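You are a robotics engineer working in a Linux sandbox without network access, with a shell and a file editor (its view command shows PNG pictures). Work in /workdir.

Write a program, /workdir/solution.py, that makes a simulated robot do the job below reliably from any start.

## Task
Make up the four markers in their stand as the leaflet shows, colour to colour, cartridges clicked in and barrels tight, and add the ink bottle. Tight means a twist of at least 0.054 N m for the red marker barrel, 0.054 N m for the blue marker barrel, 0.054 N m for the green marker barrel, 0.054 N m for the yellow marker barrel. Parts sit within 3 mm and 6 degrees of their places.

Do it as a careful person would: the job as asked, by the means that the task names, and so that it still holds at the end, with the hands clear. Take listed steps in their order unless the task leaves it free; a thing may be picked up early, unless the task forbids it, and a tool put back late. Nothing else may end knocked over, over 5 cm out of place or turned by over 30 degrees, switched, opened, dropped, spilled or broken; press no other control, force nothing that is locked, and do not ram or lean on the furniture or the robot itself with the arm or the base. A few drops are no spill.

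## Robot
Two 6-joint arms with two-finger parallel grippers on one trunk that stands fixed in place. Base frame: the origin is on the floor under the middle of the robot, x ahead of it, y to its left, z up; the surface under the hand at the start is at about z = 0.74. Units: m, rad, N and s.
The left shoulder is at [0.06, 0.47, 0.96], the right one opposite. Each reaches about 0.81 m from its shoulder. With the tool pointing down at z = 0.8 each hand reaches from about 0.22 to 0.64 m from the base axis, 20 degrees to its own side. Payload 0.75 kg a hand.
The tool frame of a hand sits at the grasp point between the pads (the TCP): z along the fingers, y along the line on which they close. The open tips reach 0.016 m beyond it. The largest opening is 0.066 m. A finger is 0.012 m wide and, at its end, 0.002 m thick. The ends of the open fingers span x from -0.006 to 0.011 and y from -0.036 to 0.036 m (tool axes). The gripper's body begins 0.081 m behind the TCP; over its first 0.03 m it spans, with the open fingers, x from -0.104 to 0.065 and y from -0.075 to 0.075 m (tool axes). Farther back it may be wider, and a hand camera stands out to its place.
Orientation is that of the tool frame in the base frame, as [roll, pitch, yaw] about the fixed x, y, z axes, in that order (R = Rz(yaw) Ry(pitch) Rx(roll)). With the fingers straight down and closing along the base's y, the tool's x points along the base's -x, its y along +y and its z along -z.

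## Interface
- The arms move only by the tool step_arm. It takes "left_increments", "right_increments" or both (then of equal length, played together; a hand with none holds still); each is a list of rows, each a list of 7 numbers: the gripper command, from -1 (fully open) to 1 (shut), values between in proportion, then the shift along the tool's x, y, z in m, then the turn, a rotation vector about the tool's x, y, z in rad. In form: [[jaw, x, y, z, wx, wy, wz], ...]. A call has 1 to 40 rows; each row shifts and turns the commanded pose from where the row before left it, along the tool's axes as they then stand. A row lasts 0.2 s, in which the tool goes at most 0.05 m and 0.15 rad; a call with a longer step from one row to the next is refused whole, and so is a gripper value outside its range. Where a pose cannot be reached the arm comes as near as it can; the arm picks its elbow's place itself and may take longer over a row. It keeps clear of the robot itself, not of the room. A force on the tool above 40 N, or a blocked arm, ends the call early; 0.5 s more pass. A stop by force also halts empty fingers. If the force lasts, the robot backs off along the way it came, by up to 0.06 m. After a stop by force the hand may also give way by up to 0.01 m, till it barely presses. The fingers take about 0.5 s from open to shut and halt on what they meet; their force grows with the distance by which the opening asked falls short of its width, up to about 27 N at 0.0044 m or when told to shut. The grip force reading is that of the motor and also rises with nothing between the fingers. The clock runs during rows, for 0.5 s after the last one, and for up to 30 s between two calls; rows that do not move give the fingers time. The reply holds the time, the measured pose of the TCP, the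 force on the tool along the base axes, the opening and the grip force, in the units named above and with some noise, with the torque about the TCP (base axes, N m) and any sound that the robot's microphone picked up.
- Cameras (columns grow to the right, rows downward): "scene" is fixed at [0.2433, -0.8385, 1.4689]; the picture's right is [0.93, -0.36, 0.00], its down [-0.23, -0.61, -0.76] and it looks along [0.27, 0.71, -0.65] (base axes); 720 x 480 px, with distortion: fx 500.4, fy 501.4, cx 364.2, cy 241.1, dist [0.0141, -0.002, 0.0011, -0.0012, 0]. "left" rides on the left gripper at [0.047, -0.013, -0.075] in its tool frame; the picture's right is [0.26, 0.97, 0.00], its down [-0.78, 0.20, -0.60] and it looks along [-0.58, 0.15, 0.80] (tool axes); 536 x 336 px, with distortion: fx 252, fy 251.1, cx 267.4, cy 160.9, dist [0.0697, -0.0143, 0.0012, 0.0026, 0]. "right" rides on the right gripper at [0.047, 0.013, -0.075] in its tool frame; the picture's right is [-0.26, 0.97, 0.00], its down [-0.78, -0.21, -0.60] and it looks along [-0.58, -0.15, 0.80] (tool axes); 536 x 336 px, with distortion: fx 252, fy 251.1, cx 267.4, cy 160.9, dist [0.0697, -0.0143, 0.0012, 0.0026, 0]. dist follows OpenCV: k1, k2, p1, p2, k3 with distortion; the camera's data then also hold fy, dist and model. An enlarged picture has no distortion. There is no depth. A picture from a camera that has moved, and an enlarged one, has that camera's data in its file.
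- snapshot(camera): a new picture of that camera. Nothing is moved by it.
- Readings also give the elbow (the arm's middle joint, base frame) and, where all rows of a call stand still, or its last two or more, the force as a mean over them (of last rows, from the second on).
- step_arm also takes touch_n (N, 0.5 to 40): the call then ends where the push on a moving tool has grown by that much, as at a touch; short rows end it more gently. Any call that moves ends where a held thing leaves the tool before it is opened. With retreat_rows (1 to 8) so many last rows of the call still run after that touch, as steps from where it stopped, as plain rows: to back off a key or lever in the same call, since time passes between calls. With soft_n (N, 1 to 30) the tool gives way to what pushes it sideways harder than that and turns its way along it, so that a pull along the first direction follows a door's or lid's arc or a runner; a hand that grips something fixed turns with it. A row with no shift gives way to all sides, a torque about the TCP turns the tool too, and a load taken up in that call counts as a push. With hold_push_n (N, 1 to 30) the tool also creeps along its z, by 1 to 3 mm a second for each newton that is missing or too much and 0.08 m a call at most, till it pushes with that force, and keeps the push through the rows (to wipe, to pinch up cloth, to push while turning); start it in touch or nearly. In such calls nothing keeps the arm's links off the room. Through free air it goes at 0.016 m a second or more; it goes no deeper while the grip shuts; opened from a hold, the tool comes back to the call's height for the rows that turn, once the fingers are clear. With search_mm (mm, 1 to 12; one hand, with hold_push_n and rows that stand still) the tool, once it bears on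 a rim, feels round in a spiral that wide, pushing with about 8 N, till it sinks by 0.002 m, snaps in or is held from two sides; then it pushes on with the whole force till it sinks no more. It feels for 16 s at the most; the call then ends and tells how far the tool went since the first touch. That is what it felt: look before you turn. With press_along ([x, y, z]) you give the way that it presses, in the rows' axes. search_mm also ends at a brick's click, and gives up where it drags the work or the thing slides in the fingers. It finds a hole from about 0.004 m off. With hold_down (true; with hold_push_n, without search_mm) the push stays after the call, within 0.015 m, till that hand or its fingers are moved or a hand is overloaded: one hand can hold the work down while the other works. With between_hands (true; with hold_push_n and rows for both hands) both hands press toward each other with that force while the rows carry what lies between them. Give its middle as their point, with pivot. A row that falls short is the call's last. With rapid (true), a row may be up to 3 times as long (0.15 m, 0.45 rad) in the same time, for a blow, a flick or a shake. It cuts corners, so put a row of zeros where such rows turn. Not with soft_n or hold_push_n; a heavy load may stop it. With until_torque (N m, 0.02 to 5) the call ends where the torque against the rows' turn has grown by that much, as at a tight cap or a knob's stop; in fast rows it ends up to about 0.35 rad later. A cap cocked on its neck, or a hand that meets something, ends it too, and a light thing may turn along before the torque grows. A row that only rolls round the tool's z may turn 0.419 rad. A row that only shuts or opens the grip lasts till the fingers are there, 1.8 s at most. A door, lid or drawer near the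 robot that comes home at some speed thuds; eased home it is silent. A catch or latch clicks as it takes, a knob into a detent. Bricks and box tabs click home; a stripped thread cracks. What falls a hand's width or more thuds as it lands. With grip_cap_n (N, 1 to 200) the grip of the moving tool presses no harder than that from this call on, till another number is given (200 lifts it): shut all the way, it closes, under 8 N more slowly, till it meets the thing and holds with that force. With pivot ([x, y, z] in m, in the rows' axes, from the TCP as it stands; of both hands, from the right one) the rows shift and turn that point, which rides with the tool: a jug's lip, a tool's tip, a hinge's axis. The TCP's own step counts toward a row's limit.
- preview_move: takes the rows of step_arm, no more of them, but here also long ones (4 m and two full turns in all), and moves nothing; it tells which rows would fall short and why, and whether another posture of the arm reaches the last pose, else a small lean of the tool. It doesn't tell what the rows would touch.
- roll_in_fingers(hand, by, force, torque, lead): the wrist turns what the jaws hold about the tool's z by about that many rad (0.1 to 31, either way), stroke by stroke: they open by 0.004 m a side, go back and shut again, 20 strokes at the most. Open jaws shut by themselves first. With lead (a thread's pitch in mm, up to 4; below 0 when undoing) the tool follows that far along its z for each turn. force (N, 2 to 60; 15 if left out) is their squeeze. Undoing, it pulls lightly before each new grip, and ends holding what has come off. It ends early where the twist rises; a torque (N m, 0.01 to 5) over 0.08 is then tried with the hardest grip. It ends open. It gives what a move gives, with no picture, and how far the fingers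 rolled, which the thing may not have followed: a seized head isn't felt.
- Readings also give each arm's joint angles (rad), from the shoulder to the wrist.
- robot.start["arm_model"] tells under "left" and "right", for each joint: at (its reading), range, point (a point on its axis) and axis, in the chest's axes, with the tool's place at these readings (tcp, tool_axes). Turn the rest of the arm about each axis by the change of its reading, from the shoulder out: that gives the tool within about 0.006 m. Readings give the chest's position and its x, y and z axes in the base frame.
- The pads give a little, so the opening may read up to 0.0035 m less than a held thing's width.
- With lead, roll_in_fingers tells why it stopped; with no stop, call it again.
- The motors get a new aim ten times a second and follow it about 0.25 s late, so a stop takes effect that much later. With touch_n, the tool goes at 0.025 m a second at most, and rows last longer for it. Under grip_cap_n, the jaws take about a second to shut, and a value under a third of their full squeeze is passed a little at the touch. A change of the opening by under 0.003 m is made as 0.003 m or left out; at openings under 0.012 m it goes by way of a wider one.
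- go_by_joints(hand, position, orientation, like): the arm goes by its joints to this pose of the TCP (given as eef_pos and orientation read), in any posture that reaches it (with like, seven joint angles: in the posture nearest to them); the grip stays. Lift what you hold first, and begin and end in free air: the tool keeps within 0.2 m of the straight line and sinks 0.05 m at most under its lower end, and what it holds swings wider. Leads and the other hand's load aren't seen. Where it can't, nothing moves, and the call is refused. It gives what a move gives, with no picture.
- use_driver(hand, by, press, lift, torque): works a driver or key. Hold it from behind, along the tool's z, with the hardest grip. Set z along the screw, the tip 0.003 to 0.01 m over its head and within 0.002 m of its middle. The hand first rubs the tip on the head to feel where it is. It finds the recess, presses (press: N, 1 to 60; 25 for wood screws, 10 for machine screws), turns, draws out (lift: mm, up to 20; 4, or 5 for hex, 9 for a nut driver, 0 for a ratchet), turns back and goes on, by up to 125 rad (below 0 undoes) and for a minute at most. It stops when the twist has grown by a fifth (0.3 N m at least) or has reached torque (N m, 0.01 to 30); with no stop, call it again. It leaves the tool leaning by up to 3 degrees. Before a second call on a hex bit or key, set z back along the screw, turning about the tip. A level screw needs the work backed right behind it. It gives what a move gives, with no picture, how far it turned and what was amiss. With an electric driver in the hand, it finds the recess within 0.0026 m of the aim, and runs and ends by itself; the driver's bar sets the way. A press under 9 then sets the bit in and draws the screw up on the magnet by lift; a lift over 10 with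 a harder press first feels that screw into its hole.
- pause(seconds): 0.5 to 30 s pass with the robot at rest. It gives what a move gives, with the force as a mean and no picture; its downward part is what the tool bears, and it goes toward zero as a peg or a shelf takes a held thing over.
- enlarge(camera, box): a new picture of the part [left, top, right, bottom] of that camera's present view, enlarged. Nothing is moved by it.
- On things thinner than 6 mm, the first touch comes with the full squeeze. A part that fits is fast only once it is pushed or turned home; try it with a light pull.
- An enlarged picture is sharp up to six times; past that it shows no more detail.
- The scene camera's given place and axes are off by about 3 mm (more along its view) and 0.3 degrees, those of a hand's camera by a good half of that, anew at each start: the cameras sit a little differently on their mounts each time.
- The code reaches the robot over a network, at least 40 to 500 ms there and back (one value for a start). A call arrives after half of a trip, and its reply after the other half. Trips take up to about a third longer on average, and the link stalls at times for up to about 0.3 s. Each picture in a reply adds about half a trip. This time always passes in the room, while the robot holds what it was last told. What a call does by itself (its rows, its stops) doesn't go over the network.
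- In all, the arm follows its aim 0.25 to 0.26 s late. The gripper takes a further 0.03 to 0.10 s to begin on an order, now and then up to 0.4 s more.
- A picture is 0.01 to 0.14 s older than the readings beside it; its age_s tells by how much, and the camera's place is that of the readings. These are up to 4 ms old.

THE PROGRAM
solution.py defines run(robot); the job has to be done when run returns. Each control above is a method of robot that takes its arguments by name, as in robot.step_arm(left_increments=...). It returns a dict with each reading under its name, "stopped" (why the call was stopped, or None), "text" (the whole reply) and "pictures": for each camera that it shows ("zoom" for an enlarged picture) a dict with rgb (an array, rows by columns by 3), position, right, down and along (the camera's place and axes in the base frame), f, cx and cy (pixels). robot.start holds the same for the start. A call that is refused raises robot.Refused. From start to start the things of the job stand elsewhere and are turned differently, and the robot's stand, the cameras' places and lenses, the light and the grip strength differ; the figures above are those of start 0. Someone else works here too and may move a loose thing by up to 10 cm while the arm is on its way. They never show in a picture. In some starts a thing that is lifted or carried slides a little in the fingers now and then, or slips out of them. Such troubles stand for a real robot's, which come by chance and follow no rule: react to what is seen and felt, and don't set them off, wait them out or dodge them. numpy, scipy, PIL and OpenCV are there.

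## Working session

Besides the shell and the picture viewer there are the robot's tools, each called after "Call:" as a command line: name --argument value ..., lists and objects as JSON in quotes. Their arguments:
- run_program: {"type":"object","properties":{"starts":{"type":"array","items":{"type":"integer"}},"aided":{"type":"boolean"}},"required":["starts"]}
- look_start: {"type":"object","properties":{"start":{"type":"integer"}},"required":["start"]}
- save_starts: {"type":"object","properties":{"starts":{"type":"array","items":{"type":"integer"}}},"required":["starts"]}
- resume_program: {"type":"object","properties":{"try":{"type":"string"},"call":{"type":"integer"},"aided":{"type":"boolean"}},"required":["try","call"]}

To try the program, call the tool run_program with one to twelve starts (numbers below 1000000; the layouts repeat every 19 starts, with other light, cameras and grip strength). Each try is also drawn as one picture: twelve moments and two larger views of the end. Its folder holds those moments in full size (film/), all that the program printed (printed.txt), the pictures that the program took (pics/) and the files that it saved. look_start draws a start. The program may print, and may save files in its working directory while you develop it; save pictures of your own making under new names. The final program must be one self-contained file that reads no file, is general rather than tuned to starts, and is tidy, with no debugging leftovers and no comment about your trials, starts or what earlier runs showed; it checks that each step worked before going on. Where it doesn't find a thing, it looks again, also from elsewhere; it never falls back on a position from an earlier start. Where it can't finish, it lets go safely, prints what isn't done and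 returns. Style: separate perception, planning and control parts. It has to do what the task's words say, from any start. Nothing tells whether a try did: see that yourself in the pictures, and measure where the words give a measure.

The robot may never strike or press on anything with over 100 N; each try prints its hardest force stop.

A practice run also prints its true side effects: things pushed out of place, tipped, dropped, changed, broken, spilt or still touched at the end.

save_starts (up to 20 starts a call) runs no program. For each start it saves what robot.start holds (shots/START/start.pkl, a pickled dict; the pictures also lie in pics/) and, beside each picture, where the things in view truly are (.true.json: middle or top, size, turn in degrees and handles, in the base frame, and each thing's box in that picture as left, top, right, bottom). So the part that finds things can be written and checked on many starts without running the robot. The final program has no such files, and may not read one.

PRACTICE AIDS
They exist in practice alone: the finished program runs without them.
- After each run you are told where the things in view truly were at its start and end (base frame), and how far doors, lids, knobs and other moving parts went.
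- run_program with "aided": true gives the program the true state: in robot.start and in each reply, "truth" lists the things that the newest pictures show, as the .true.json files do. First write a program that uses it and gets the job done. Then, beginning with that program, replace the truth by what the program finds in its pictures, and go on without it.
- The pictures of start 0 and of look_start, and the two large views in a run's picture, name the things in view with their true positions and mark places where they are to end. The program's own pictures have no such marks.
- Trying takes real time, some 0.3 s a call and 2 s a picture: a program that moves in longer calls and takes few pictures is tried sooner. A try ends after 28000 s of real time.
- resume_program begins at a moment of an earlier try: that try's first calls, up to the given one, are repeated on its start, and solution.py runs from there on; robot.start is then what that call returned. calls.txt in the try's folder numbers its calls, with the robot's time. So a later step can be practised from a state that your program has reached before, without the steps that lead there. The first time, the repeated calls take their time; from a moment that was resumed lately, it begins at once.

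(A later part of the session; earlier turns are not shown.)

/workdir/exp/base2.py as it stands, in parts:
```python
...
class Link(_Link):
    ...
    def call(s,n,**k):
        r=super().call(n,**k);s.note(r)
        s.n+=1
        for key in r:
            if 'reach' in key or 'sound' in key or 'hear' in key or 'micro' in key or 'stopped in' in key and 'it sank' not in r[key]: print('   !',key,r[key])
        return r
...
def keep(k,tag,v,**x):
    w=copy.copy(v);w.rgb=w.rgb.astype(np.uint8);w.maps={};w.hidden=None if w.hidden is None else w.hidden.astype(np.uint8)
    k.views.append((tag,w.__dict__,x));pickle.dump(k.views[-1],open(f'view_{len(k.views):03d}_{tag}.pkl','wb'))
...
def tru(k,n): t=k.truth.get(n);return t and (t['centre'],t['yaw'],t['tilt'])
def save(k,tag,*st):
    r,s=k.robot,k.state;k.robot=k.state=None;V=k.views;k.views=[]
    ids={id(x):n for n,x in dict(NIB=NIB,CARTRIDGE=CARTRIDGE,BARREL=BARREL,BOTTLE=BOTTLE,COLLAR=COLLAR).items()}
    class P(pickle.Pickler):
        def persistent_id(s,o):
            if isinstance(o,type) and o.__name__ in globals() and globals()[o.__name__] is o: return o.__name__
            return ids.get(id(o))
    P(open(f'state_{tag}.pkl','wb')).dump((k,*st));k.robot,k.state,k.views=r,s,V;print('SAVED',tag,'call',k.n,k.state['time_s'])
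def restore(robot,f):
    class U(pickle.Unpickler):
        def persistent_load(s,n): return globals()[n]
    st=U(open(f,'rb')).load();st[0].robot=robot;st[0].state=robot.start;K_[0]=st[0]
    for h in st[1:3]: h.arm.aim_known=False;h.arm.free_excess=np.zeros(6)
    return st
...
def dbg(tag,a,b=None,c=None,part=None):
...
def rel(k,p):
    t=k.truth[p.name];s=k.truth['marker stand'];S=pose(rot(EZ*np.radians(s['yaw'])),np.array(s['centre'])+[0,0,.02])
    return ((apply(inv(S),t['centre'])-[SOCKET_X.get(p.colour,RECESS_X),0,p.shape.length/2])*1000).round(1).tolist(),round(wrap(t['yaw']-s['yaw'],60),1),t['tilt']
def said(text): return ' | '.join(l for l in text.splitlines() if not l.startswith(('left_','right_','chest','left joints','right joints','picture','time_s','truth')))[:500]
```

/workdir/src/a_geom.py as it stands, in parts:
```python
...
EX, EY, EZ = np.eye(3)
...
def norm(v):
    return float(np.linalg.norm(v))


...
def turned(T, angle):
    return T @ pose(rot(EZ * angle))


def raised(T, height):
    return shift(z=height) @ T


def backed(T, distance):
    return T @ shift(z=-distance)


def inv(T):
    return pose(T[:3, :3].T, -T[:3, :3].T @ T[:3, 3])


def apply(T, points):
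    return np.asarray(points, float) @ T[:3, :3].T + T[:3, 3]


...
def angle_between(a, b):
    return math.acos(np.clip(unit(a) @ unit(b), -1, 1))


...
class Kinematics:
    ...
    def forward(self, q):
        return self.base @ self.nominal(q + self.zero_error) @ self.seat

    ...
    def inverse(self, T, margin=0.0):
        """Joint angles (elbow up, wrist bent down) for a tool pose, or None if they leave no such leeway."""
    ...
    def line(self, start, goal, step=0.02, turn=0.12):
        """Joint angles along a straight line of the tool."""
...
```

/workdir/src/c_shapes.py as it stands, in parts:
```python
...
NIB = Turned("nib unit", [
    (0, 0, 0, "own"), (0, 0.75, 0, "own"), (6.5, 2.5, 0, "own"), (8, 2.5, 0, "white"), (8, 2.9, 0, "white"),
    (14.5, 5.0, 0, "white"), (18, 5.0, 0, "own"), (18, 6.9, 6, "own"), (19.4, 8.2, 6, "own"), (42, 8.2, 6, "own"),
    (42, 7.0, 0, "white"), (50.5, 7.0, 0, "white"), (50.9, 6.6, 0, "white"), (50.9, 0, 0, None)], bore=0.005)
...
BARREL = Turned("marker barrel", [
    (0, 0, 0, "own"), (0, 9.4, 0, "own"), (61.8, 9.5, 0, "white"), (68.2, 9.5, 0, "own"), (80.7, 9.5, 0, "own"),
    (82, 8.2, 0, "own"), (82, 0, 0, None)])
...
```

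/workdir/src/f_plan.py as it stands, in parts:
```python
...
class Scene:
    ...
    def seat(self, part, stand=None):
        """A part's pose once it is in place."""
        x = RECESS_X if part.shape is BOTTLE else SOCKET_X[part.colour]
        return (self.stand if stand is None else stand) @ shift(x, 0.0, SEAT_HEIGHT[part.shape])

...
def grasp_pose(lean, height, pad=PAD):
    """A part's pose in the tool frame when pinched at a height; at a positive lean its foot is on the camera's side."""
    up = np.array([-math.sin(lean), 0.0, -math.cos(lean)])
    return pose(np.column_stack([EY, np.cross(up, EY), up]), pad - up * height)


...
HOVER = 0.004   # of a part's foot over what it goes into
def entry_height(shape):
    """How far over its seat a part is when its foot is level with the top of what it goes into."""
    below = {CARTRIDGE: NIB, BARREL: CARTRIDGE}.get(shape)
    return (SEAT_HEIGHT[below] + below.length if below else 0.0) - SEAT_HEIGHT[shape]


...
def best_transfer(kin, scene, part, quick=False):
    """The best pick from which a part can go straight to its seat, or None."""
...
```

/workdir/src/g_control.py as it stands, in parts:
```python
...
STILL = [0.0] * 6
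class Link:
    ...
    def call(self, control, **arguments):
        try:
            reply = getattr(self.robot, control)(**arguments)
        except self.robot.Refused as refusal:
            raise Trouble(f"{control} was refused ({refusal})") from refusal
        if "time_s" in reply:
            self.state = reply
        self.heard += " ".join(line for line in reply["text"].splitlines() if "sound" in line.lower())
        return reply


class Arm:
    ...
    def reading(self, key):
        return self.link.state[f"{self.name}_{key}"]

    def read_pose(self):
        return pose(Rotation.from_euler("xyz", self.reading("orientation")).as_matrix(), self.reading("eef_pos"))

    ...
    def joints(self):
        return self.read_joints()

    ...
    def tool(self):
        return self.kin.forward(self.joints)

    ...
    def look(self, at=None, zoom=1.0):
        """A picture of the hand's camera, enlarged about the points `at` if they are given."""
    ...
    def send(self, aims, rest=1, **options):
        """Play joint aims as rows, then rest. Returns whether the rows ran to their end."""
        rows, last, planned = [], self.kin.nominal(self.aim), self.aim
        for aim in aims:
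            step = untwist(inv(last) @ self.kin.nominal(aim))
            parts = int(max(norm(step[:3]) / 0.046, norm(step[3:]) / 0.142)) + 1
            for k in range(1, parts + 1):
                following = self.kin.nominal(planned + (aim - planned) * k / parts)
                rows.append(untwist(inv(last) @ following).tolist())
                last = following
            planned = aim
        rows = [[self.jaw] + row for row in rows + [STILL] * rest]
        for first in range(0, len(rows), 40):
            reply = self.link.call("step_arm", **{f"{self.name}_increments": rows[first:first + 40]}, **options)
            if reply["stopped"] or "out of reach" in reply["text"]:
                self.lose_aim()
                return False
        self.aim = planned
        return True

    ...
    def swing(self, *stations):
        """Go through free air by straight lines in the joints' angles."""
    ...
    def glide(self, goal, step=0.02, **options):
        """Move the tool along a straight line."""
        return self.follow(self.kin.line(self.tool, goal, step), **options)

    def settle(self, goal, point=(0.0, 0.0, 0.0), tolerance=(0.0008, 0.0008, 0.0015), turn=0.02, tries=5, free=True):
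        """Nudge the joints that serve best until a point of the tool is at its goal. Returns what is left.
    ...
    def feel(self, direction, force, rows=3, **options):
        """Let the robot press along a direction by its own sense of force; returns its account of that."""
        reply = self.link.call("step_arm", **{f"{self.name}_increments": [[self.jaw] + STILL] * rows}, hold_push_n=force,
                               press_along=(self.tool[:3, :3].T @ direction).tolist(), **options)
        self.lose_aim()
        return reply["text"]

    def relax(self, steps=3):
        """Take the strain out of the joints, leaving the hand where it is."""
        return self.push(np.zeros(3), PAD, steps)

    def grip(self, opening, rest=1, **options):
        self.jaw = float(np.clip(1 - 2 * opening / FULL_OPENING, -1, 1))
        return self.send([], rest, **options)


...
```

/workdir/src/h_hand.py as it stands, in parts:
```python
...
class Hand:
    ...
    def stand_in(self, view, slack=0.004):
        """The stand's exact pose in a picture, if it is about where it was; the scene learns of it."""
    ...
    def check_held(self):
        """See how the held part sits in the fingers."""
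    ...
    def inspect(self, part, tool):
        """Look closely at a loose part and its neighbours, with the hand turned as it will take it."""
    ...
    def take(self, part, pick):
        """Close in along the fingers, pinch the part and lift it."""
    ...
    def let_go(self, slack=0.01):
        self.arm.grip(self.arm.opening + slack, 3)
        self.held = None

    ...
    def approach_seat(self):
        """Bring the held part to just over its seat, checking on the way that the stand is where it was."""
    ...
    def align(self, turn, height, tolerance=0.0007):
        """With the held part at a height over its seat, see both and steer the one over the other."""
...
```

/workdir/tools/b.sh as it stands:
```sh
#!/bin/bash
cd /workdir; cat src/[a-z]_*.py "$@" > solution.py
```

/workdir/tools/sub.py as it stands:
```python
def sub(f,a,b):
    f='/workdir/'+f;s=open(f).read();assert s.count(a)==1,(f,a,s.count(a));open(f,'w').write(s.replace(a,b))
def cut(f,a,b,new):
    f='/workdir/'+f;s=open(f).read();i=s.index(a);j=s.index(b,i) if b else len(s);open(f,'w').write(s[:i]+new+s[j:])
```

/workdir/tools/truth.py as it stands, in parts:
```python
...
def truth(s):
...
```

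```bash
cd /workdir; ls runs/032_start10 runs/032_start10/film | head -60; cat tools/m.py tools/dev.py tools/sim.py tools/top.py tools/lay.py; python tools/lay.py 2>&1 | tail -25
```

```text
runs/032_start10:
calls.txt
film
film.png
pics
printed.txt
solution.py
state_pressed.pkl
view_001_pull.pkl
view_002_pull.pkl

runs/032_start10/film:
00_555s.png
01_584s.png
02_584s.png
03_615s.png
04_648s.png
05_648s.png
06_684s.png
07_684s.png
08_721s.png
09_760s.png
10_760s.png
11_778s.png
exec(open('/workdir/tools/dev.py').read())
V=views('',os.environ.get('RUN'));sel=[]
for a in sys.argv[1:]:
    sel+=[v for v in V if (a.isdigit() and int(v.file.split('view_')[1][:3])==int(a)) or v.tag==a]
sel=(sel or V)[:12];ims=[]
for v in sel:
    K={k.kind:k for k in(NIB,CARTRIDGE,BARREL,BOTTLE)}.get(v.x.get('kind'));T=v.x.get('T')
    im=u8(v) if T is None or os.environ.get('RAW') else draw(v,(lambda e:K.outline(e,v.x['colour'])) if K else stand_outline,T)
    ims.append(cv2.resize(im,(536,336),interpolation=cv2.INTER_AREA))
print([v.file.split('view_')[1][:-4] for v in sel]);mont(ims,'v/a.png',min(3,len(ims)),float(os.environ.get('SC',.9)))
import sys,pickle,glob,os
sys.path.insert(0,'/workdir/tools')
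from pic import load,last,Image
from mont import mont
from truth import truth
import numpy as np
np.set_printoptions(precision=4,suppress=True,linewidth=200)
for _f in sorted(glob.glob('/workdir/src/[a-z]_*.py')): exec(compile(open(_f).read(),_f,'exec'))
def rpose(r,h): return pose(Rotation.from_euler('xyz',r[h+'_orientation']).as_matrix(),r[h+'_eef_pos'])
def rq(r,h): return np.array(r[h+'_joint angles'])[[0,1,3,4,5,6]]
def draw(view,shape,T,reach=3,scale=1):
    im=cv2.resize(view.rgb.astype(np.uint8),None,fx=scale,fy=scale,interpolation=cv2.INTER_CUBIC)
    m=measure_outline(view,shape,T,reach)
    if m is None: return im
    for p,n,o,q in zip(m['pixels'],m['normals'],m['offsets'],m['quality']):
        c=(0,255,0) if q>.2 and abs(o)<1 else (255,255,0) if q>.2 else (255,0,255)
        x=(p+.5)*scale-.5; cv2.circle(im,(int(round(x[0]*8)),int(round(x[1]*8))),6,c,-1,shift=3)
    return im
def groups(view,shape,T,reach=3,acc=None):
    m=measure_outline(view,shape,T,reach)
    mm=1000*np.linalg.norm(apply(inv(view.frame)@T,m['points']),axis=1)/view.focal[0]
    out={}
    for t in sorted(set(m['tags'])):
        k=(m['tags']==t)&(m['quality']>.2)
        if k.sum()>1:
            out[t]=round(float(np.median(m['offsets'][k]*mm[k])),2)
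            if acc is not None: acc.setdefault(t,[]).append(out[t])
    return out
def getview(f):
    tag,d,x=pickle.load(open(f,'rb'));v=View.__new__(View);v.__dict__.update(d);v.rgb=v.rgb.astype(np.float32)
    if v.hidden is not None: v.hidden=v.hidden.astype(np.float32)
    v.maps={};v.tag=tag;v.x=x;v.file=f;return v
def views(pat='',run=None):
    run=last() if run is None else (run if '/' in str(run) else glob.glob(f'/workdir/runs/{run}*')[0])
    return [getview(f) for f in sorted(glob.glob(f'{run}/view_*{pat}*.pkl'))]
def u8(v): return v.rgb.astype(np.uint8)
def rectify(v,o,u,w,ur,wr,k,grid=10,gamma=1):
    U,W=np.meshgrid(np.arange(ur[0],ur[1],1/k),np.arange(wr[1],wr[0],-1/k))
    P=np.asarray(o)+U[...,None]*np.asarray(u)/1000+W[...,None]*np.asarray(w)/1000
    im=(255*(v.sample(v.pixels(P))/255)**gamma).astype(np.uint8).copy();g=im.copy()
    for a in range(int(np.ceil(ur[0]/grid))*grid,ur[1],grid):
        x=int((a-ur[0])*k);cv2.line(g,(x,0),(x,9999),(255,0,255),1);cv2.putText(im,str(a),(x+1,10),0,.33,(255,0,255))
    for a in range(int(np.ceil(wr[0]/grid))*grid,wr[1],grid):
        y=int((wr[1]-a)*k);cv2.line(g,(0,y),(9999,y),(255,0,255),1);cv2.putText(im,str(a),(0,y-1),0,.33,(255,0,255))
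    return cv2.addWeighted(im,.72,g,.28,0)
def mm(T): return (untwist(T)*[1000,1000,1000,57.3,57.3,57.3]).round(1)
exec(open('/workdir/exp/base2.py').read())
class _R: start=None
def state(run,tag): return restore(_R,glob.glob(f'/workdir/runs/{run}*/state_{tag}.pkl')[0])
exec(open('/workdir/tools/dev.py').read())
import time
def layout(s):
    t=truth(s);st=pickle.load(open(f'/workdir/shots/{s}/start.pkl','rb'))
    K={h:Kinematics(st['arm_model'][h],np.array([0,0,.96])) for h in('left','right')}
    sc=Scene();S=t['marker stand'];sc.stand=stand_pose([*S['centre'][:2],np.radians(S['yaw'])])
    b=t['parts board L'];B=sc.boards[1]=pose(rot(EZ*np.radians(b['yaw']+90)),[*b['centre'][:2],BOARD_TOP])
    if 'parts board R' in t: b=t['parts board R'];sc.boards[-1]=pose(rot(EZ*np.radians(b['yaw']+90)),[*b['centre'][:2],BOARD_TOP])
    else:
        c=np.mean([t[f'{c} marker barrel']['centre'] for c in COLOURS if f'{c} marker barrel' in t],0);sc.boards[-1]=pose(p=[c[0]+.06,c[1]-.017,BOARD_TOP])
    sc.add_collars([B@shift(x,y) for x,y in[(-.111,-.083),(-.041,-.084),(-.111,.067),(-.04,.067),(.055,-.089),(.055,-.031),(.055,.027),(.055,.085)]])
    for p in sc.parts.values():
        if p.name in t: sc.rest(p,true_pose(t[p.name],p.shape))
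    sc.back=B[0,3]+.16+.075;sc.front=round((B[0,3]-.215)/.05,0)*.05-.01
    return K['left'],K['right'],sc
if __name__=='__main__':
  for s in range(19):
    L,R,sc=layout(s);sc.stand=stand_pose([max(.38,sc.front+.08),-.08,.9]);log=[];t0=time.time()
    for i in range(10):
        P=[p for p in sc.things() if p.shape is NIB and not p.in_stand]
        if not P: break
        w=best_of((w[0],p) for p in P for w in [best_transfer(L,sc,p)] if w)
        if w: p=w[1];p.T=sc.seat(p);p.in_stand=True;log.append(f'{p.colour} {w[0]:.1f}');continue
        w=best_of((w[0],p,w) for p in P for w in [best_restaging(L,sc,p)] if w)
        if not w: log.append('STUCK');break
        sc.rest(w[1],w[2][3]);log.append(f're-{w[1].colour} op{w[2][2]*1000:.0f}')
    print(s,log,round(time.time()-t0,1))
def top(sc,x0=.2,x1=.7,y0=-.0,y1=.5,k=900,hands=(),text='',stands=()):
    im=np.full((int((x1-x0)*k),int((y1-y0)*k),3),245,np.uint8)
    def px(P): P=np.asarray(P);return np.round(np.stack([(y1-P[...,1])*k,(x1-P[...,0])*k],-1)*8).astype(np.int32)
    def box(T,h,c,th=-1):
        q=px(apply(T,[[a*h[0],b*h[1],0] for a,b in((1,1),(1,-1),(-1,-1),(-1,1))]))
        cv2.fillConvexPoly(im,q,c,cv2.LINE_AA,3) if th<0 else cv2.polylines(im,[q],True,c,th,cv2.LINE_AA,3)
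    for B in sc.boards.values(): box(B,BOARD_HALF,(200,215,235))
    for x in(sc.front,sc.back): cv2.line(im,tuple(px([x,y0])//8),tuple(px([x,y1])//8),(120,120,120),1)
    if sc.stand is not None:
        box(sc.stand,STAND_HALF,(190,150,100));cv2.circle(im,tuple(px(apply(sc.stand,[RECESS_X,0,0]))//8),int(.018*k),(90,60,30),-1)
    for S,c in stands: box(S,STAND_HALF,c,1)
    C=dict(red=(220,30,30),blue=(30,70,220),green=(20,150,60),yellow=(220,190,0))
    for p in sc.things():
        for lo,hi,r in p.shape.cylinders:
            P=apply(p.T,np.vstack([ring(16)*r+EZ*lo,ring(16)*r+EZ*hi]));cv2.fillConvexPoly(im,cv2.convexHull(px(P)),C.get(p.colour,(110,90,60)),cv2.LINE_AA,3)
    for P in hands:
        for q in px(P[P[:,2]<.79])//8: cv2.circle(im,tuple(q),1,(0,0,0),-1)
    cv2.putText(im,text,(3,14),0,.5,(0,0,0));return im
exec(open('/workdir/tools/dev.py').read())
SL,SR=np.array([.06,.47]),np.array([.06,-.47])
for s in range(19):
    t=truth(s);S=t['marker stand'];c=np.array(S['centre'][:2]);u=flat(np.radians(S['yaw']))[:2]
    P=[c+u*x for x in(-.104,-.052,0,.052,.106)]
    print(s,'stand',c,S['yaw'],'L',[round(norm(p-SL),2) for p in P],'R',[round(norm(p-SR),2) for p in P], 'boards',[t[k]['centre'][:2] for k in('parts board L','parts board R') if k in t])
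    print('    nibs',[(t[k]['centre'][0],t[k]['centre'][1],int(t[k]['yaw'])) for c in COLOURS for k in [c+' nib unit'] if k in t],'cart',[t[k]['centre'][:2] for c in COLOURS for k in [c+' ink cartridge'] if k in t][:4])
    nibs [(0.432, 0.233, 73), (0.441, 0.377, 157), (0.477, 0.299, -105), (0.406, 0.328, -165)] cart [[0.561, 0.274], [0.561, 0.39], [0.561, 0.216], [0.561, 0.332]]
7 stand [ 0.471 -0.164] 93.0 L [0.85, 0.8, 0.76, 0.71, 0.67] R [0.46, 0.49, 0.51, 0.54, 0.58] boards [[0.507, 0.149], [0.497, -0.512]]
    nibs [(0.358, 0.22, -113), (0.432, 0.058, 22), (0.354, 0.087, 150), (0.364, 0.166, 176)] cart [[0.564, 0.122], [0.556, 0.238], [0.569, 0.064], [0.56, 0.18]]
8 stand [ 0.477 -0.058] -62.0 L [0.57, 0.62, 0.67, 0.72, 0.78] R [0.62, 0.6, 0.59, 0.57, 0.57] boards [[0.456, 0.255]]
    nibs [(0.439, 0.285, -103), (0.444, 0.228, -13), (0.33, 0.274, 41), (0.344, 0.231, -57)] cart [[0.511, 0.224], [0.511, 0.34], [0.511, 0.166], [0.511, 0.282]]
9 stand [ 0.456 -0.075] -28.0 L [0.58, 0.63, 0.67, 0.72, 0.77] R [0.54, 0.55, 0.56, 0.58, 0.6] boards [[0.455, 0.257], [0.452, -0.415]]
    nibs [(0.315, 0.264, 87), (0.439, 0.213, -24), (0.436, 0.277, 37), (0.319, 0.223, -176)] cart [[0.511, 0.228], [0.507, 0.344], [0.514, 0.17], [0.509, 0.286]]
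10 stand [ 0.405 -0.015] 66.0 L [0.65, 0.62, 0.6, 0.57, 0.55] R [0.47, 0.52, 0.57, 0.62, 0.67] boards [[0.456, 0.286], [0.454, -0.385]]
    nibs [(0.401, 0.368, -37), (0.393, 0.308, -4), (0.356, 0.247, 108), (0.354, 0.305, 102)] cart [[0.511, 0.255], [0.512, 0.371], [0.51, 0.197], [0.511, 0.313]]
11 stand [ 0.55  -0.042] -110.0 L [0.67, 0.69, 0.71, 0.73, 0.76] R [0.74, 0.7, 0.65, 0.61, 0.56] boards [[0.452, 0.253]]
    nibs [(0.371, 0.232, -160), (0.377, 0.322, -16), (0.403, 0.269, 11), (0.322, 0.25, -128)] cart [[0.506, 0.221], [0.508, 0.337], [0.505, 0.163], [0.507, 0.279]]
12 stand [ 0.587 -0.179] 99.0 L [0.93, 0.88, 0.84, 0.79, 0.75] R [0.57, 0.59, 0.6, 0.62, 0.65] boards [[0.455, 0.155], [0.471, -0.503]]
    nibs [(0.338, 0.095, -58), (0.385, 0.093, 179), (0.417, 0.173, 154), (0.262, 0.179, -18)] cart [[0.509, 0.123], [0.513, 0.238], [0.507, 0.065], [0.511, 0.18]]
13 stand [ 0.517 -0.082] -33.0 L [0.62, 0.67, 0.72, 0.77, 0.82] R [0.58, 0.59, 0.6, 0.62, 0.64] boards [[0.509, 0.245], [0.519, -0.4]]
    nibs [(0.354, 0.172, 72), (0.488, 0.294, -79), (0.362, 0.26, -66)] cart [[0.562, 0.211], [0.569, 0.326], [0.566, 0.268]]
14 stand [0.453 0.041] -16.0 L [0.5, 0.54, 0.58, 0.63, 0.67] R [0.61, 0.63, 0.64, 0.67, 0.69] boards [[0.406, 0.341], [0.418, -0.32]]
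    nibs [(0.358, 0.374, -39), (0.321, 0.383, 95), (0.264, 0.354, -171), (0.297, 0.304, 53)] cart [[0.464, 0.318], [0.449, 0.433], [0.472, 0.26], [0.457, 0.375]]
15 stand [ 0.557 -0.127] -95.0 L [0.71, 0.74, 0.78, 0.81, 0.86] R [0.67, 0.64, 0.6, 0.57, 0.54] boards [[0.454, 0.21], [0.475, -0.473]]
    nibs [(0.303, 0.233, -54), (0.447, 0.233, -56), (0.287, 0.192, 59), (0.349, 0.243, 178)] cart [[0.508, 0.176], [0.513, 0.292], [0.506, 0.118], [0.51, 0.234]]
16 stand [ 0.519 -0.049] 80.0 L [0.76, 0.73, 0.69, 0.66, 0.63] R [0.54, 0.58, 0.62, 0.66, 0.71] boards [[0.455, 0.255], [0.458, -0.364]]
    nibs [(0.419, 0.193, -88), (0.393, 0.28, 140), (0.28, 0.231, -16), (0.343, 0.23, -45)] cart [[0.511, 0.225], [0.508, 0.341], [0.512, 0.167], [0.51, 0.283]]
17 stand [0.506 0.02 ] 2.0 L [0.57, 0.6, 0.63, 0.67, 0.71] R [0.59, 0.63, 0.66, 0.7, 0.74] boards [[0.509, 0.349], [0.521, -0.276]]
    nibs [(0.426, 0.266, -164), (0.434, 0.327, -118), (0.357, 0.445, -47), (0.503, 0.389, -37)] cart [[0.564, 0.318], [0.565, 0.434], [0.563, 0.26], [0.564, 0.376]]
18 stand [ 0.514 -0.019] 73.0 L [0.73, 0.69, 0.67, 0.64, 0.62] R [0.55, 0.59, 0.64, 0.69, 0.74] boards [[0.409, 0.291], [0.399, -0.354]]
    nibs [(0.339, 0.241, -110), (0.39, 0.371, 65), (0.337, 0.277, 33), (0.335, 0.347, 28)] cart [[0.464, 0.259], [0.465, 0.375], [0.463, 0.201], [0.464, 0.317]]
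```

View /workdir/start0/pics/000_scene.png

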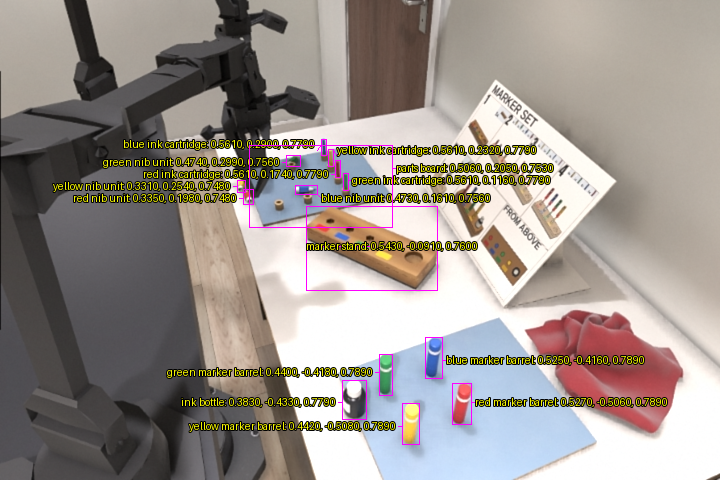

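```bash
cd /workdir; python - <<'E'
exec(open('/workdir/tools/sub.py').read())
sub('src/g_control.py','''        self.heard += " ".join(line for line in reply["text"].splitlines() if "sound" in line.lower())
''','''        self.heard += str(reply.get("heard") or "")
''')
E
cat > exp/e21.py <<'E'
def run(robot):
    k,HL,HR,sc=restore(robot,'/workdir/runs/032_start10/state_pressed.pkl');L,R=HL.arm,HR.arm;QUIET.update({'meet','receive','shut','stand'})
    for c in('red',):
        p=sc.parts[BARREL,c];w=best_transfer(R.kin,sc,p);print(c,w.merit,np.degrees(angle_between(w.tool[:3,2],-EZ)))
        R.grip(w.opening);HR.inspect(p,w.tool);w=best_transfer(R.kin,sc,p);HR.take(p,w);HR.check_held()
        turn=HR.approach_seat();goal=HR.align(turn,entry_height(BARREL)+HOVER);seated=raised(goal,-entry_height(BARREL)-HOVER)
        R.glide(raised(seated,.014),.006);R.settle(raised(seated,.014),apply(HR.grasp,[0,0,0]),(.0007,.0007,.003),free=False);dbg('down',R,seated);keep(k,'down',R.look());print(rel(k,p))
        save(k,'over',HL,HR,sc)
        print(said(R.feel(-EZ,5,search_mm=2)));dbg('felt',R,seated);keep(k,'felt',R.look());print(rel(k,p));save(k,'felt',HL,HR,sc)
        for i in range(3):
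            r=k.call('roll_in_fingers',hand='right',by=6.3,force=20,torque=.07,lead=2.0);print(said(r['text']));dbg('rolled',R,seated);keep(k,'rolled',R.look());print(rel(k,p),rel(k,sc.parts[NIB,c]),tru(k,p.name))
        print(k.truth[p.name])
E
tools/b.sh exp/base2.py exp/e21.py
```

```text
(no output)
```

Call:
resume_program --try "032_start10" --call 399 --aided true

```text
start 10: the program ran to its end; ended at 928 s after 40 calls; force stops 0; side effects: none; picture: runs/033_start10/film.png
truly, at the start (base frame, m): marker stand middle [0.405, -0.015, 0.76], turned 66.0 degrees; red nib unit middle [0.401, 0.368, 0.756], turned -37.0 degrees; blue nib unit middle [0.393, 0.308, 0.756], turned -4.0 degrees; green nib unit middle [0.356, 0.247, 0.756], turned 108.0 degrees; yellow nib unit middle [0.354, 0.305, 0.756], turned 102.0 degrees; ink bottle middle [0.313, -0.446, 0.779], turned -9.0 degrees; red ink cartridge middle [0.511, 0.255, 0.779], turned -90.0 degrees; red marker barrel middle [0.442, -0.407, 0.789], turned -83.0 degrees; blue ink cartridge middle [0.512, 0.371, 0.779], turned -90.0 degrees; blue marker barrel middle [0.43, -0.318, 0.789], turned -83.0 degrees; green ink cartridge middle [0.51, 0.197, 0.779], turned -90.0 degrees; green marker barrel middle [0.346, -0.329, 0.789], turned -83.0 degrees; yellow ink cartridge middle [0.511, 0.313, 0.779], turned -90.0 degrees; yellow marker barrel middle [0.358, -0.418, 0.789], turned -83.0 degrees; parts board middle [0.456, 0.286, 0.753], turned -90.0 degrees; parts board middle [0.454, -0.385, 0.752], turned -83.0 degrees
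truly, at the end (base frame, m): marker stand middle [0.403, -0.017, 0.76], turned 66.0 degrees; red nib unit middle [0.361, -0.112, 0.775], turned 66.0 degrees; blue nib unit middle [0.382, -0.065, 0.775], turned 66.0 degrees; green nib unit middle [0.404, -0.017, 0.775], turned -174.0 degrees; ink bottle middle [0.311, -0.446, 0.779], turned -9.0 degrees; red marker barrel middle [0.361, -0.112, 0.837], turned -101.0 degrees; blue ink cartridge middle [0.382, -0.065, 0.823], turned -62.0 degrees; blue marker barrel middle [0.429, -0.318, 0.789], turned -83.0 degrees; green ink cartridge middle [0.508, 0.197, 0.779], turned -91.0 degrees; green marker barrel middle [0.345, -0.329, 0.789], turned -83.0 degrees; yellow marker barrel middle [0.356, -0.418, 0.789], turned -83.0 degrees; parts board middle [0.453, -0.385, 0.752], turned -83.0 degrees; parts board middle [0.454, 0.286, 0.753], turned -91.0 degrees; marker set leaflet middle [0.774, -0.032, 0.873], turned -89.0 degrees
red 2.64 0.16170760281600804
  inspect 403 v1 ([1.5, 0.2, 1.8, -0.3, 0.2, 0.0], 0.68, 119) ([0.442, -0.407, 0.789], -83.0, 0)
  take 411 [-0.9  0.1 -0.5] lag [ 3.  9. -4.  1.  3. -2.] F [-9.9, -1.6, 1.0] w 0.0351
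  lifted 413 [-0.6  0.7 -0.7] lag [  2. -21.  -6.  -5.  -0.   1.] F [-0.7, -0.8, -6.2] w 0.018
  held 414 v2 ([-1.3, 0.7, 0.3, -0.5, 0.4, 0.0], 0.71, 89) ([0.441, -0.406, 0.834], -83.0, 1)
  align 424 [-1.5 -0.5  0.6] lag [  2. -18.   3.  -2.   4.   5.] F [4.2, 6.0, -1.9] w 0.018
  down 430 [-0.6 -0.7  9. ] lag [ 1. 15. -3. -2.  3.  1.] F [-6.4, -7.7, -0.4] w 0.018
([-0.8, -0.7, 23.0], -23.0, 1)
SAVED over call 431 823.1
the right tool went since the first touch: [0.0008, -0.0006, -0.0021]
  felt 432 [1.7 0.4 0.5] lag [ 0. 20.  8.  0.  0.  0.] F [6.5, 8.1, 8.8] w 0.0177
([0.5, -1.2, 17.0], -16.0, 1)
SAVED felt call 433 841.4
fingers rolled: 1.676 | strokes: 4 | stopped: the arm has no room for the strokes
  rolled 434 [-2.   2.5  7.9] lag [   -4.    24.    27.    -8.   -37. -1237.] F [4.8, 6.3, 3.0] w 0.0183
([1.9, -1.7, 16.0], 10.0, 1) ([0.1, -0.3, -29.4], -4.0, 1) ([0.363, -0.111, 0.837], -104.0, 1)
fingers rolled: 0.052 | strokes: 3 | stopped: the arm has no room for the strokes
  rolled 436 [-0.   3.2  7.9] lag [    5.    25.    26.   -26.   -29. -1732.] F [0.1, 1.1, 0.1] w 0.018
([0.0, -2.5, 17.0], 10.0, 1) ([0.1, -0.3, -29.4], -3.0, 1) ([0.363, -0.113, 0.838], -104.0, 1)
fingers rolled: 0.017 | strokes: 3 | stopped: the twist at the wrist rose to the torque asked for
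  rolled 438 [1.2 3.  8.1] lag [   10.    24.    27.   -31.   -28. -1733.] F [0.1, 1.4, -0.2] w 0.0291
([0.1, -0.3, 16.0], 13.0, 0) ([0.1, -0.3, -30.5], 0.0, 0) ([0.361, -0.112, 0.837], -101.0, 0)
{'name': 'red marker barrel', 'centre': [0.361, -0.112, 0.837], 'size': [0.019, 0.019, 0.082], 'yaw': -101.0, 'tilt': 0, 'foot_top_z': [0.796, 0.878]}
```

```bash
cd /workdir; tail -12 runs/033_start10/calls.txt | cut -c1-400; python tools/m.py 2 down felt rolled
```

```text
428 820.8 s step_arm
429 822.0 s step_arm
430 823.1 s step_arm
431 823.4 s snapshot
432 841.4 s step_arm
433 841.7 s snapshot
434 876.8 s roll_in_fingers
435 877.1 s snapshot
436 898.1 s roll_in_fingers
437 898.4 s snapshot
438 927.2 s roll_in_fingers
439 927.5 s snapshot
['002_held', '003_down', '004_felt', '005_rolled', '006_rolled', '007_rolled']
```

View /workdir/v/a.png

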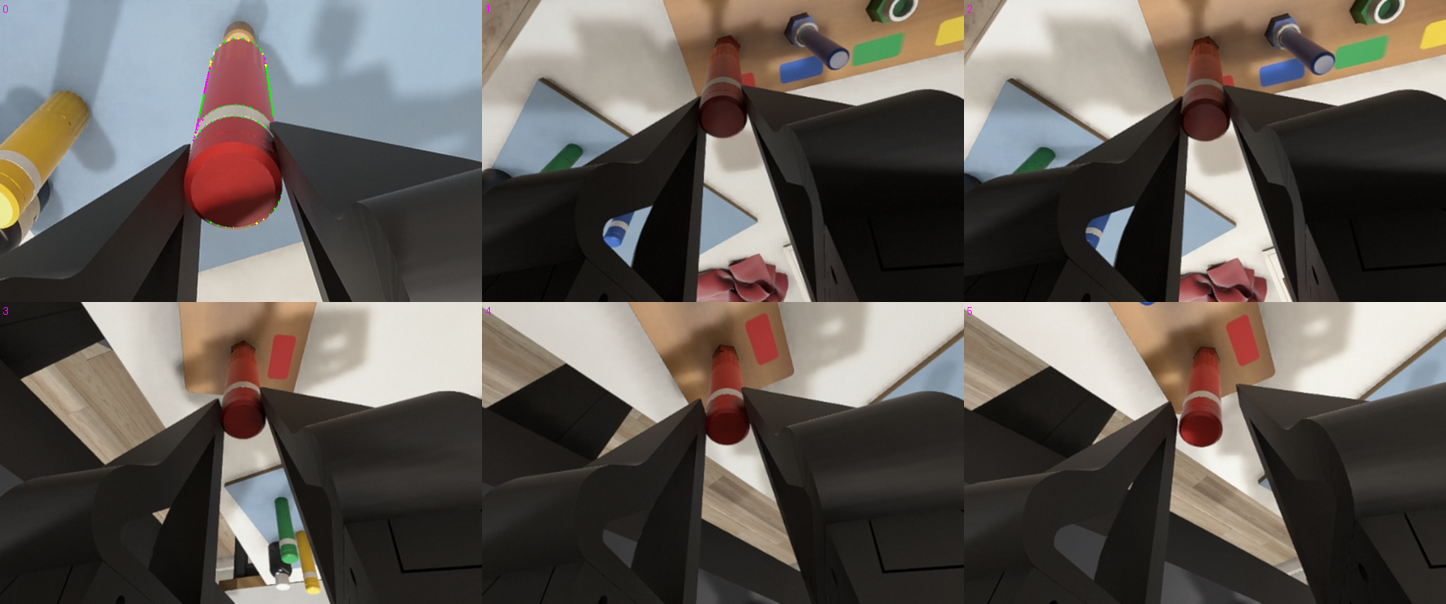

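```bash
cd /workdir; cat > exp/e22.py <<'E'
def run(robot):
    k,HL,HR,sc=restore(robot,'/workdir/runs/033_start10/state_felt.pkl');L,R=HL.arm,HR.arm;QUIET.update({'meet','receive','shut','stand'})
    p=HR.held;print(R.joints,R.kin.limits.T)
    R.relax();T=R.tool@HR.grasp;HR.let_go(.012);R.glide(raised(R.tool,.03));keep(k,'free',R.look());print(rel(k,p));HR.stand_in(R.look(),.004)
    p.T=raised(sc.seat(p),.005);p.in_stand=True
    AX=np.array([0,0,.013])
    tool=p.T@inv(grasp_pose(0,.066,AX));q=None
    for t in np.arange(24)*math.pi/12:
        q1=R.kin.inverse(turned(tool,t))
        if q1 is not None and (q is None or abs(q1[5])<abs(q[5])): q=q1
    print(q,R.kin.sense)
    s=R.kin.sense
    for e in(-2.8,2.8):
        rows=[[R.jaw,0,0,0,0,0,s*(e-R.joints[5])/12]]*12
        print(e,said(k.call('preview_move',right_increments=rows)['text']))
    q[5]=-s*2.4;tool=R.kin.forward(q);R.swing(R.kin.inverse(backed(tool,.03)));R.glide(tool,.006);R.settle(tool,AX,(.0006,.0006,.002));dbg('at',R,tool);keep(k,'at',R.look());save(k,'at',HL,HR,sc)
    for stroke in range(4):
        R.grip(0,2);stop=False
        for i in range(12):
            a=R.aim.copy();a[5]+=s*.4;R.send([a]);lag=s*(R.aim-R.joints)[5]
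            if i%3==2 or lag>.007: R.look();print(stroke,i,round(lag*1000,1),R.reading('ft_torque'),rel(k,p),rel(k,sc.parts[NIB,'red'])[0][2],tru(k,p.name)[1],k.heard)
            if lag>.02: stop=True;break
        if stop: break
        R.grip(.028,2);a=R.aim.copy();a[5]=-s*2.4;R.send([a]);dbg('back',R,tool)
    keep(k,'end',R.look())
E
tools/b.sh exp/base2.py exp/e22.py
```

```text
(no output)
```

Call:
resume_program --try "033_start10" --call 433 --aided true

```text
start 10: the program crashed; ended at 881 s after 31 calls; force stops 0; side effects: none; picture: runs/034_start10/film.png
truly, at the start (base frame, m): marker stand middle [0.405, -0.015, 0.76], turned 66.0 degrees; red nib unit middle [0.401, 0.368, 0.756], turned -37.0 degrees; blue nib unit middle [0.393, 0.308, 0.756], turned -4.0 degrees; green nib unit middle [0.356, 0.247, 0.756], turned 108.0 degrees; yellow nib unit middle [0.354, 0.305, 0.756], turned 102.0 degrees; ink bottle middle [0.313, -0.446, 0.779], turned -9.0 degrees; red ink cartridge middle [0.511, 0.255, 0.779], turned -90.0 degrees; red marker barrel middle [0.442, -0.407, 0.789], turned -83.0 degrees; blue ink cartridge middle [0.512, 0.371, 0.779], turned -90.0 degrees; blue marker barrel middle [0.43, -0.318, 0.789], turned -83.0 degrees; green ink cartridge middle [0.51, 0.197, 0.779], turned -90.0 degrees; green marker barrel middle [0.346, -0.329, 0.789], turned -83.0 degrees; yellow ink cartridge middle [0.511, 0.313, 0.779], turned -90.0 degrees; yellow marker barrel middle [0.358, -0.418, 0.789], turned -83.0 degrees; parts board middle [0.456, 0.286, 0.753], turned -90.0 degrees; parts board middle [0.454, -0.385, 0.752], turned -83.0 degrees
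truly, at the end (base frame, m): marker stand middle [0.403, -0.017, 0.76], turned 66.0 degrees; red nib unit middle [0.361, -0.112, 0.775], turned 64.0 degrees; blue nib unit middle [0.382, -0.065, 0.775], turned 66.0 degrees; ink bottle middle [0.311, -0.446, 0.779], turned -9.0 degrees; red marker barrel middle [0.361, -0.112, 0.837], turned 75.0 degrees; blue marker barrel middle [0.429, -0.318, 0.789], turned -83.0 degrees; green ink cartridge middle [0.508, 0.197, 0.779], turned -91.0 degrees; green marker barrel middle [0.345, -0.329, 0.789], turned -83.0 degrees; yellow ink cartridge middle [0.509, 0.313, 0.779], turned -91.0 degrees; yellow marker barrel middle [0.356, -0.418, 0.789], turned -83.0 degrees; parts board middle [0.453, -0.385, 0.752], turned -83.0 degrees; parts board middle [0.454, 0.286, 0.753], turned -91.0 degrees; marker set leaflet middle [0.774, -0.032, 0.873], turned -89.0 degrees
[ 0.8824  0.5032  1.4733 -0.0196  1.1404  1.3282] [[-3.0543 -1.8151  0.0349 -3.0543 -1.8326 -3.0543]
 [ 3.0543  1.2217  3.1067  3.0543  2.1991  3.0543]]
([0.1, -0.3, 17.0], -17.0, 0)
[ 0.8927  0.4843  1.5077 -0.0222  1.1104  0.0397] 1.0
   ! every row is in reach 
-2.8 every row is in reach
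   ! every row is in reach 
2.8 every row is in reach
  at 443 [-0.1 -0.  -1.1] lag [ 2. 15. 11. -1. -8.  3.] F [1.0, 1.4, 3.9] w 0.0297
SAVED at call 444 857.2
0 2 5.9 [0.05, -0.15, 0.01] ([0.1, -0.3, 16.0], -25.0, 0) -30.5 -79.0 
0 3 8.4 [0.17, -0.29, 0.08] ([-0.8, -0.7, 16.0], 12.0, 0) -30.5 -102.0 
0 5 2.6 [-0.1, 0.13, 0.03] ([-0.8, -0.7, 16.0], 26.0, 0) -30.5 -148.0 
0 8 0.0 [0.08, -0.05, 0.01] ([-0.3, 0.6, 16.0], 17.0, 1) -29.4 143.0 
0 11 -1.8 [-0.03, 0.13, 0.01] ([0.1, -0.3, 16.0], 9.0, 1) -29.4 75.0 
Traceback (most recent call last):
  File "solution.py", line 1378, in call
    reply = getattr(self.robot, control)(**arguments)
Refused: row 1 steps farther than a row can; nothing moved

The above exception was the direct cause of the following exception:

Traceback (most recent call last):
  File "solution.py", line 1959, in run
    R.grip(.028,2);a=R.aim.copy();a[5]=-s*2.4;R.send([a]);dbg('back',R,tool)
                                              ~~~~~~^^^^^
  File "solution.py", line 1490, in send
    reply = self.link.call("step_arm", **{f"{self.name}_increments": rows[first:first + 40]}, **options)
  File "solution.py", line 1841, in call
    r=super().call(n,**k);s.note(r)
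  File "solution.py", line 1380, in call
    raise Trouble(f"{control} was refused ({refusal})") from refusal
<run_path>.Trouble: step_arm was refused (row 1 steps farther than a row can; nothing moved)
```

```bash
cd /workdir; python - <<'E'
exec(open('/workdir/tools/sub.py').read())
sub('src/g_control.py','''            parts = int(max(norm(step[:3]) / 0.046, norm(step[3:]) / 0.142)) + 1
''','''            change = np.abs(aim - planned)
            parts = int(max(norm(step[:3]) / 0.046, norm(step[3:]) / 0.142, change.max() / 0.142)) + 1
''')
E
cat > exp/e23.py <<'E'
def run(robot):
    k,HL,HR,sc=restore(robot,'/workdir/runs/034_start10/state_at.pkl');L,R=HL.arm,HR.arm;QUIET.update({'meet','receive','shut','stand'})
    p=sc.parts[BARREL,'red'];s=R.kin.sense;tool=R.tool;R.aim_known=True
    def tq(): return round(float(np.array(R.reading('ft_torque'))@R.read_pose()[:3,2]),3)
    def roll(by,n,rest=3):
        k.call('step_arm',right_increments=[[R.jaw,0,0,0,0,0,by/n]]*n+[[R.jaw]+STILL]*rest);R.aim=R.aim+s*by*np.eye(6)[5]
    def lag(): return round(1000*s*(R.aim-R.joints)[5],1)
    print('free')
    for i in range(6): roll(.8,2);print(lag(),tq(),end=' | ')
    roll(-4.8,12);print('back',lag(),tq())
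    stop=False
    for stroke in range(5):
        R.grip(0,2)
        for i in range(12):
            roll(.4,1);print(lag(),tq(),end=' | ')
            if lag()>20: stop=True;break
        R.look();print('\n',stroke,i,rel(k,p),rel(k,sc.parts[NIB,'red']),tru(k,p.name)[1],k.heard)
        if stop: break
        R.grip(.028,2);roll(-4.8,12);dbg('back',R,tool)
    roll(-lag()/1000,1)
    for i in range(25):
        roll(.02,1);a,b=lag(),tq();R.look();print(a,b,tru(k,p.name)[1],rel(k,p)[0][2],tru(k,'red nib unit')[1],tru(k,'marker stand')[1],k.heard)
E
tools/b.sh exp/base2.py exp/e23.py
```

```text
(no output)
```

Call:
resume_program --try "034_start10" --call 444 --aided true

```text
start 10: the program ran to its end; ended at 1030 s after 127 calls; force stops 0; side effects: markers barrel0 is still touched; picture: runs/035_start10/film.png
truly, at the start (base frame, m): marker stand middle [0.405, -0.015, 0.76], turned 66.0 degrees; red nib unit middle [0.401, 0.368, 0.756], turned -37.0 degrees; blue nib unit middle [0.393, 0.308, 0.756], turned -4.0 degrees; green nib unit middle [0.356, 0.247, 0.756], turned 108.0 degrees; yellow nib unit middle [0.354, 0.305, 0.756], turned 102.0 degrees; ink bottle middle [0.313, -0.446, 0.779], turned -9.0 degrees; red ink cartridge middle [0.511, 0.255, 0.779], turned -90.0 degrees; red marker barrel middle [0.442, -0.407, 0.789], turned -83.0 degrees; blue ink cartridge middle [0.512, 0.371, 0.779], turned -90.0 degrees; blue marker barrel middle [0.43, -0.318, 0.789], turned -83.0 degrees; green ink cartridge middle [0.51, 0.197, 0.779], turned -90.0 degrees; green marker barrel middle [0.346, -0.329, 0.789], turned -83.0 degrees; yellow ink cartridge middle [0.511, 0.313, 0.779], turned -90.0 degrees; yellow marker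 barrel middle [0.358, -0.418, 0.789], turned -83.0 degrees; parts board middle [0.456, 0.286, 0.753], turned -90.0 degrees; parts board middle [0.454, -0.385, 0.752], turned -83.0 degrees
truly, at the end (base frame, m): marker stand middle [0.403, -0.017, 0.76], turned 66.0 degrees; red nib unit middle [0.361, -0.113, 0.781], turned 66.0 degrees; blue nib unit middle [0.382, -0.065, 0.775], turned 66.0 degrees; green nib unit middle [0.403, -0.017, 0.775], turned -174.0 degrees; yellow nib unit middle [0.425, 0.03, 0.775], turned 66.0 degrees; ink bottle middle [0.311, -0.446, 0.779], turned -9.0 degrees; red marker barrel middle [0.361, -0.123, 0.838], turned -5.0 degrees; blue ink cartridge middle [0.382, -0.065, 0.823], turned -62.0 degrees; blue marker barrel middle [0.429, -0.318, 0.789], turned -83.0 degrees; green ink cartridge middle [0.508, 0.197, 0.779], turned -91.0 degrees; green marker barrel middle [0.345, -0.329, 0.789], turned -83.0 degrees; yellow ink cartridge middle [0.509, 0.313, 0.779], turned -91.0 degrees; yellow marker barrel middle [0.356, -0.418, 0.789], turned -83.0 degrees; parts board middle [0.453, -0.385, 0.752], turned -83.0 degrees; parts board middle [0.454, 0.286, 0.753], turned -91.0 degrees; marker set leaflet middle [0.774, -0.032, 0.873], turned -89.0 degrees
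free
5.2 -0.018 | 2.9 -0.003 | 6.2 -0.078 | 5.0 -0.049 | -0.0 -0.035 | -1.1 0.037 | back -1.2 0.047
-4.1 -0.005 | 4.0 -0.04 | 5.2 0.002 | 2.9 -0.032 | 6.5 -0.042 | 3.3 -0.02 | 0.1 -0.06 | 2.2 -0.009 | 5.2 -0.06 | 3.4 -0.053 | 1.3 0.0 | 2.5 -0.052 | 
 0 11 ([1.1, 2.4, 16.0], 9.0, 3) ([0.1, -0.3, -29.4], -1.0, 3) 75.0 
  back 467 [-2.5 -1.  -6.2] lag [-2.  7.  3.  1. -3. -3.] F [-2.0, -1.5, 1.0] w 0.0279
5.4 -0.057 | -2.4 -0.001 | 5.5 -0.007 | -0.7 0.02 | 2.5 -0.027 | -1.5 -0.012 | 5.5 -0.043 | 4.0 -0.081 | 5.3 -0.065 | 3.2 -0.08 | 8.5 -0.003 | -0.3 -0.008 | 
 1 11 ([1.6, 1.5, 15.0], -25.0, 3) ([0.1, -0.3, -29.4], -1.0, 3) 161.0 
  back 483 [-1.9 -0.5 -6.9] lag [-1.  4.  4. -0. -1. -1.] F [-0.1, -0.9, 0.3] w 0.0279
4.0 -0.077 | 9.4 -0.107 | 2.3 -0.009 | 1.5 -0.05 | 2.5 0.03 | -0.5 -0.033 | 2.4 -0.02 | 3.4 -0.017 | 6.4 -0.07 | 1.3 0.018 | 4.3 0.013 | 3.7 -0.018 | 
 2 11 ([1.1, 2.4, 14.0], -3.0, 2) ([0.1, -0.3, -29.4], -1.0, 2) -117.0 
  back 499 [-2.3 -1.9 -8.1] lag [-0.  5. -0.  1.  0. -7.] F [0.2, -0.5, 0.7] w 0.0282
1.6 0.011 | -0.4 0.051 | -1.7 0.003 | 9.0 -0.061 | 4.0 -0.061 | 1.2 -0.047 | -0.2 -0.004 | 8.3 -0.069 | 7.8 -0.086 | -2.9 0.003 | 10.0 -0.094 | 16.7 -0.321 | 
 3 11 ([0.6, 1.0, 14.0], 23.0, 1) ([0.1, -0.3, -28.4], -14.0, 1) -31.0 
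  back 515 [-1.9 -1.1 -8. ] lag [-1.  4.  2.  1.  2. -2.] F [1.0, 0.9, 1.0] w 0.0279
12.3 -0.167 | 18.4 -0.213 | 22.7 -0.359 | 
 4 2 ([-2.6, -1.5, 13.0], 23.0, 2) ([0.1, -0.3, -29.4], -14.0, 2) -31.0 
16.9 -0.289 -31.0 13.0 52.0 66.0 
23.0 -0.312 -31.0 13.0 52.0 66.0 
19.6 -0.322 -31.0 13.0 52.0 66.0 
10.0 -0.095 -27.0 13.0 56.0 66.0 
10.4 -0.144 -26.0 13.0 57.0 66.0 
12.2 -0.183 -26.0 13.0 57.0 66.0 
19.1 -0.232 -26.0 13.0 57.0 66.0 
15.7 -0.231 -26.0 14.0 56.0 66.0 
15.9 -0.234 -27.0 14.0 56.0 66.0 
17.0 -0.288 -27.0 14.0 56.0 66.0 
25.5 -0.34 -27.0 14.0 56.0 66.0 
17.4 -0.236 -27.0 14.0 56.0 66.0 
17.3 -0.258 -27.0 14.0 56.0 66.0 
4.0 -0.066 -16.0 14.0 64.0 66.0 
   ! stopped in row 4 (right hand) the held thing left the tool; the commanded pose is now the measured one
-5.1 -0.01 -4.0 14.0 66.0 66.0 
-4.4 -0.019 -5.0 14.0 66.0 66.0 
-0.0 -0.062 -5.0 15.0 66.0 66.0 
-1.5 -0.011 -5.0 15.0 66.0 66.0 
-1.4 0.034 -5.0 15.0 66.0 66.0 
-4.2 0.0 -5.0 16.0 66.0 66.0 
-9.2 0.001 -5.0 16.0 66.0 66.0 
-3.1 0.013 -5.0 16.0 66.0 66.0 
-4.0 0.042 -5.0 16.0 66.0 66.0 
-5.1 -0.007 -5.0 17.0 66.0 66.0 
-0.4 0.035 -5.0 17.0 66.0 66.0
```

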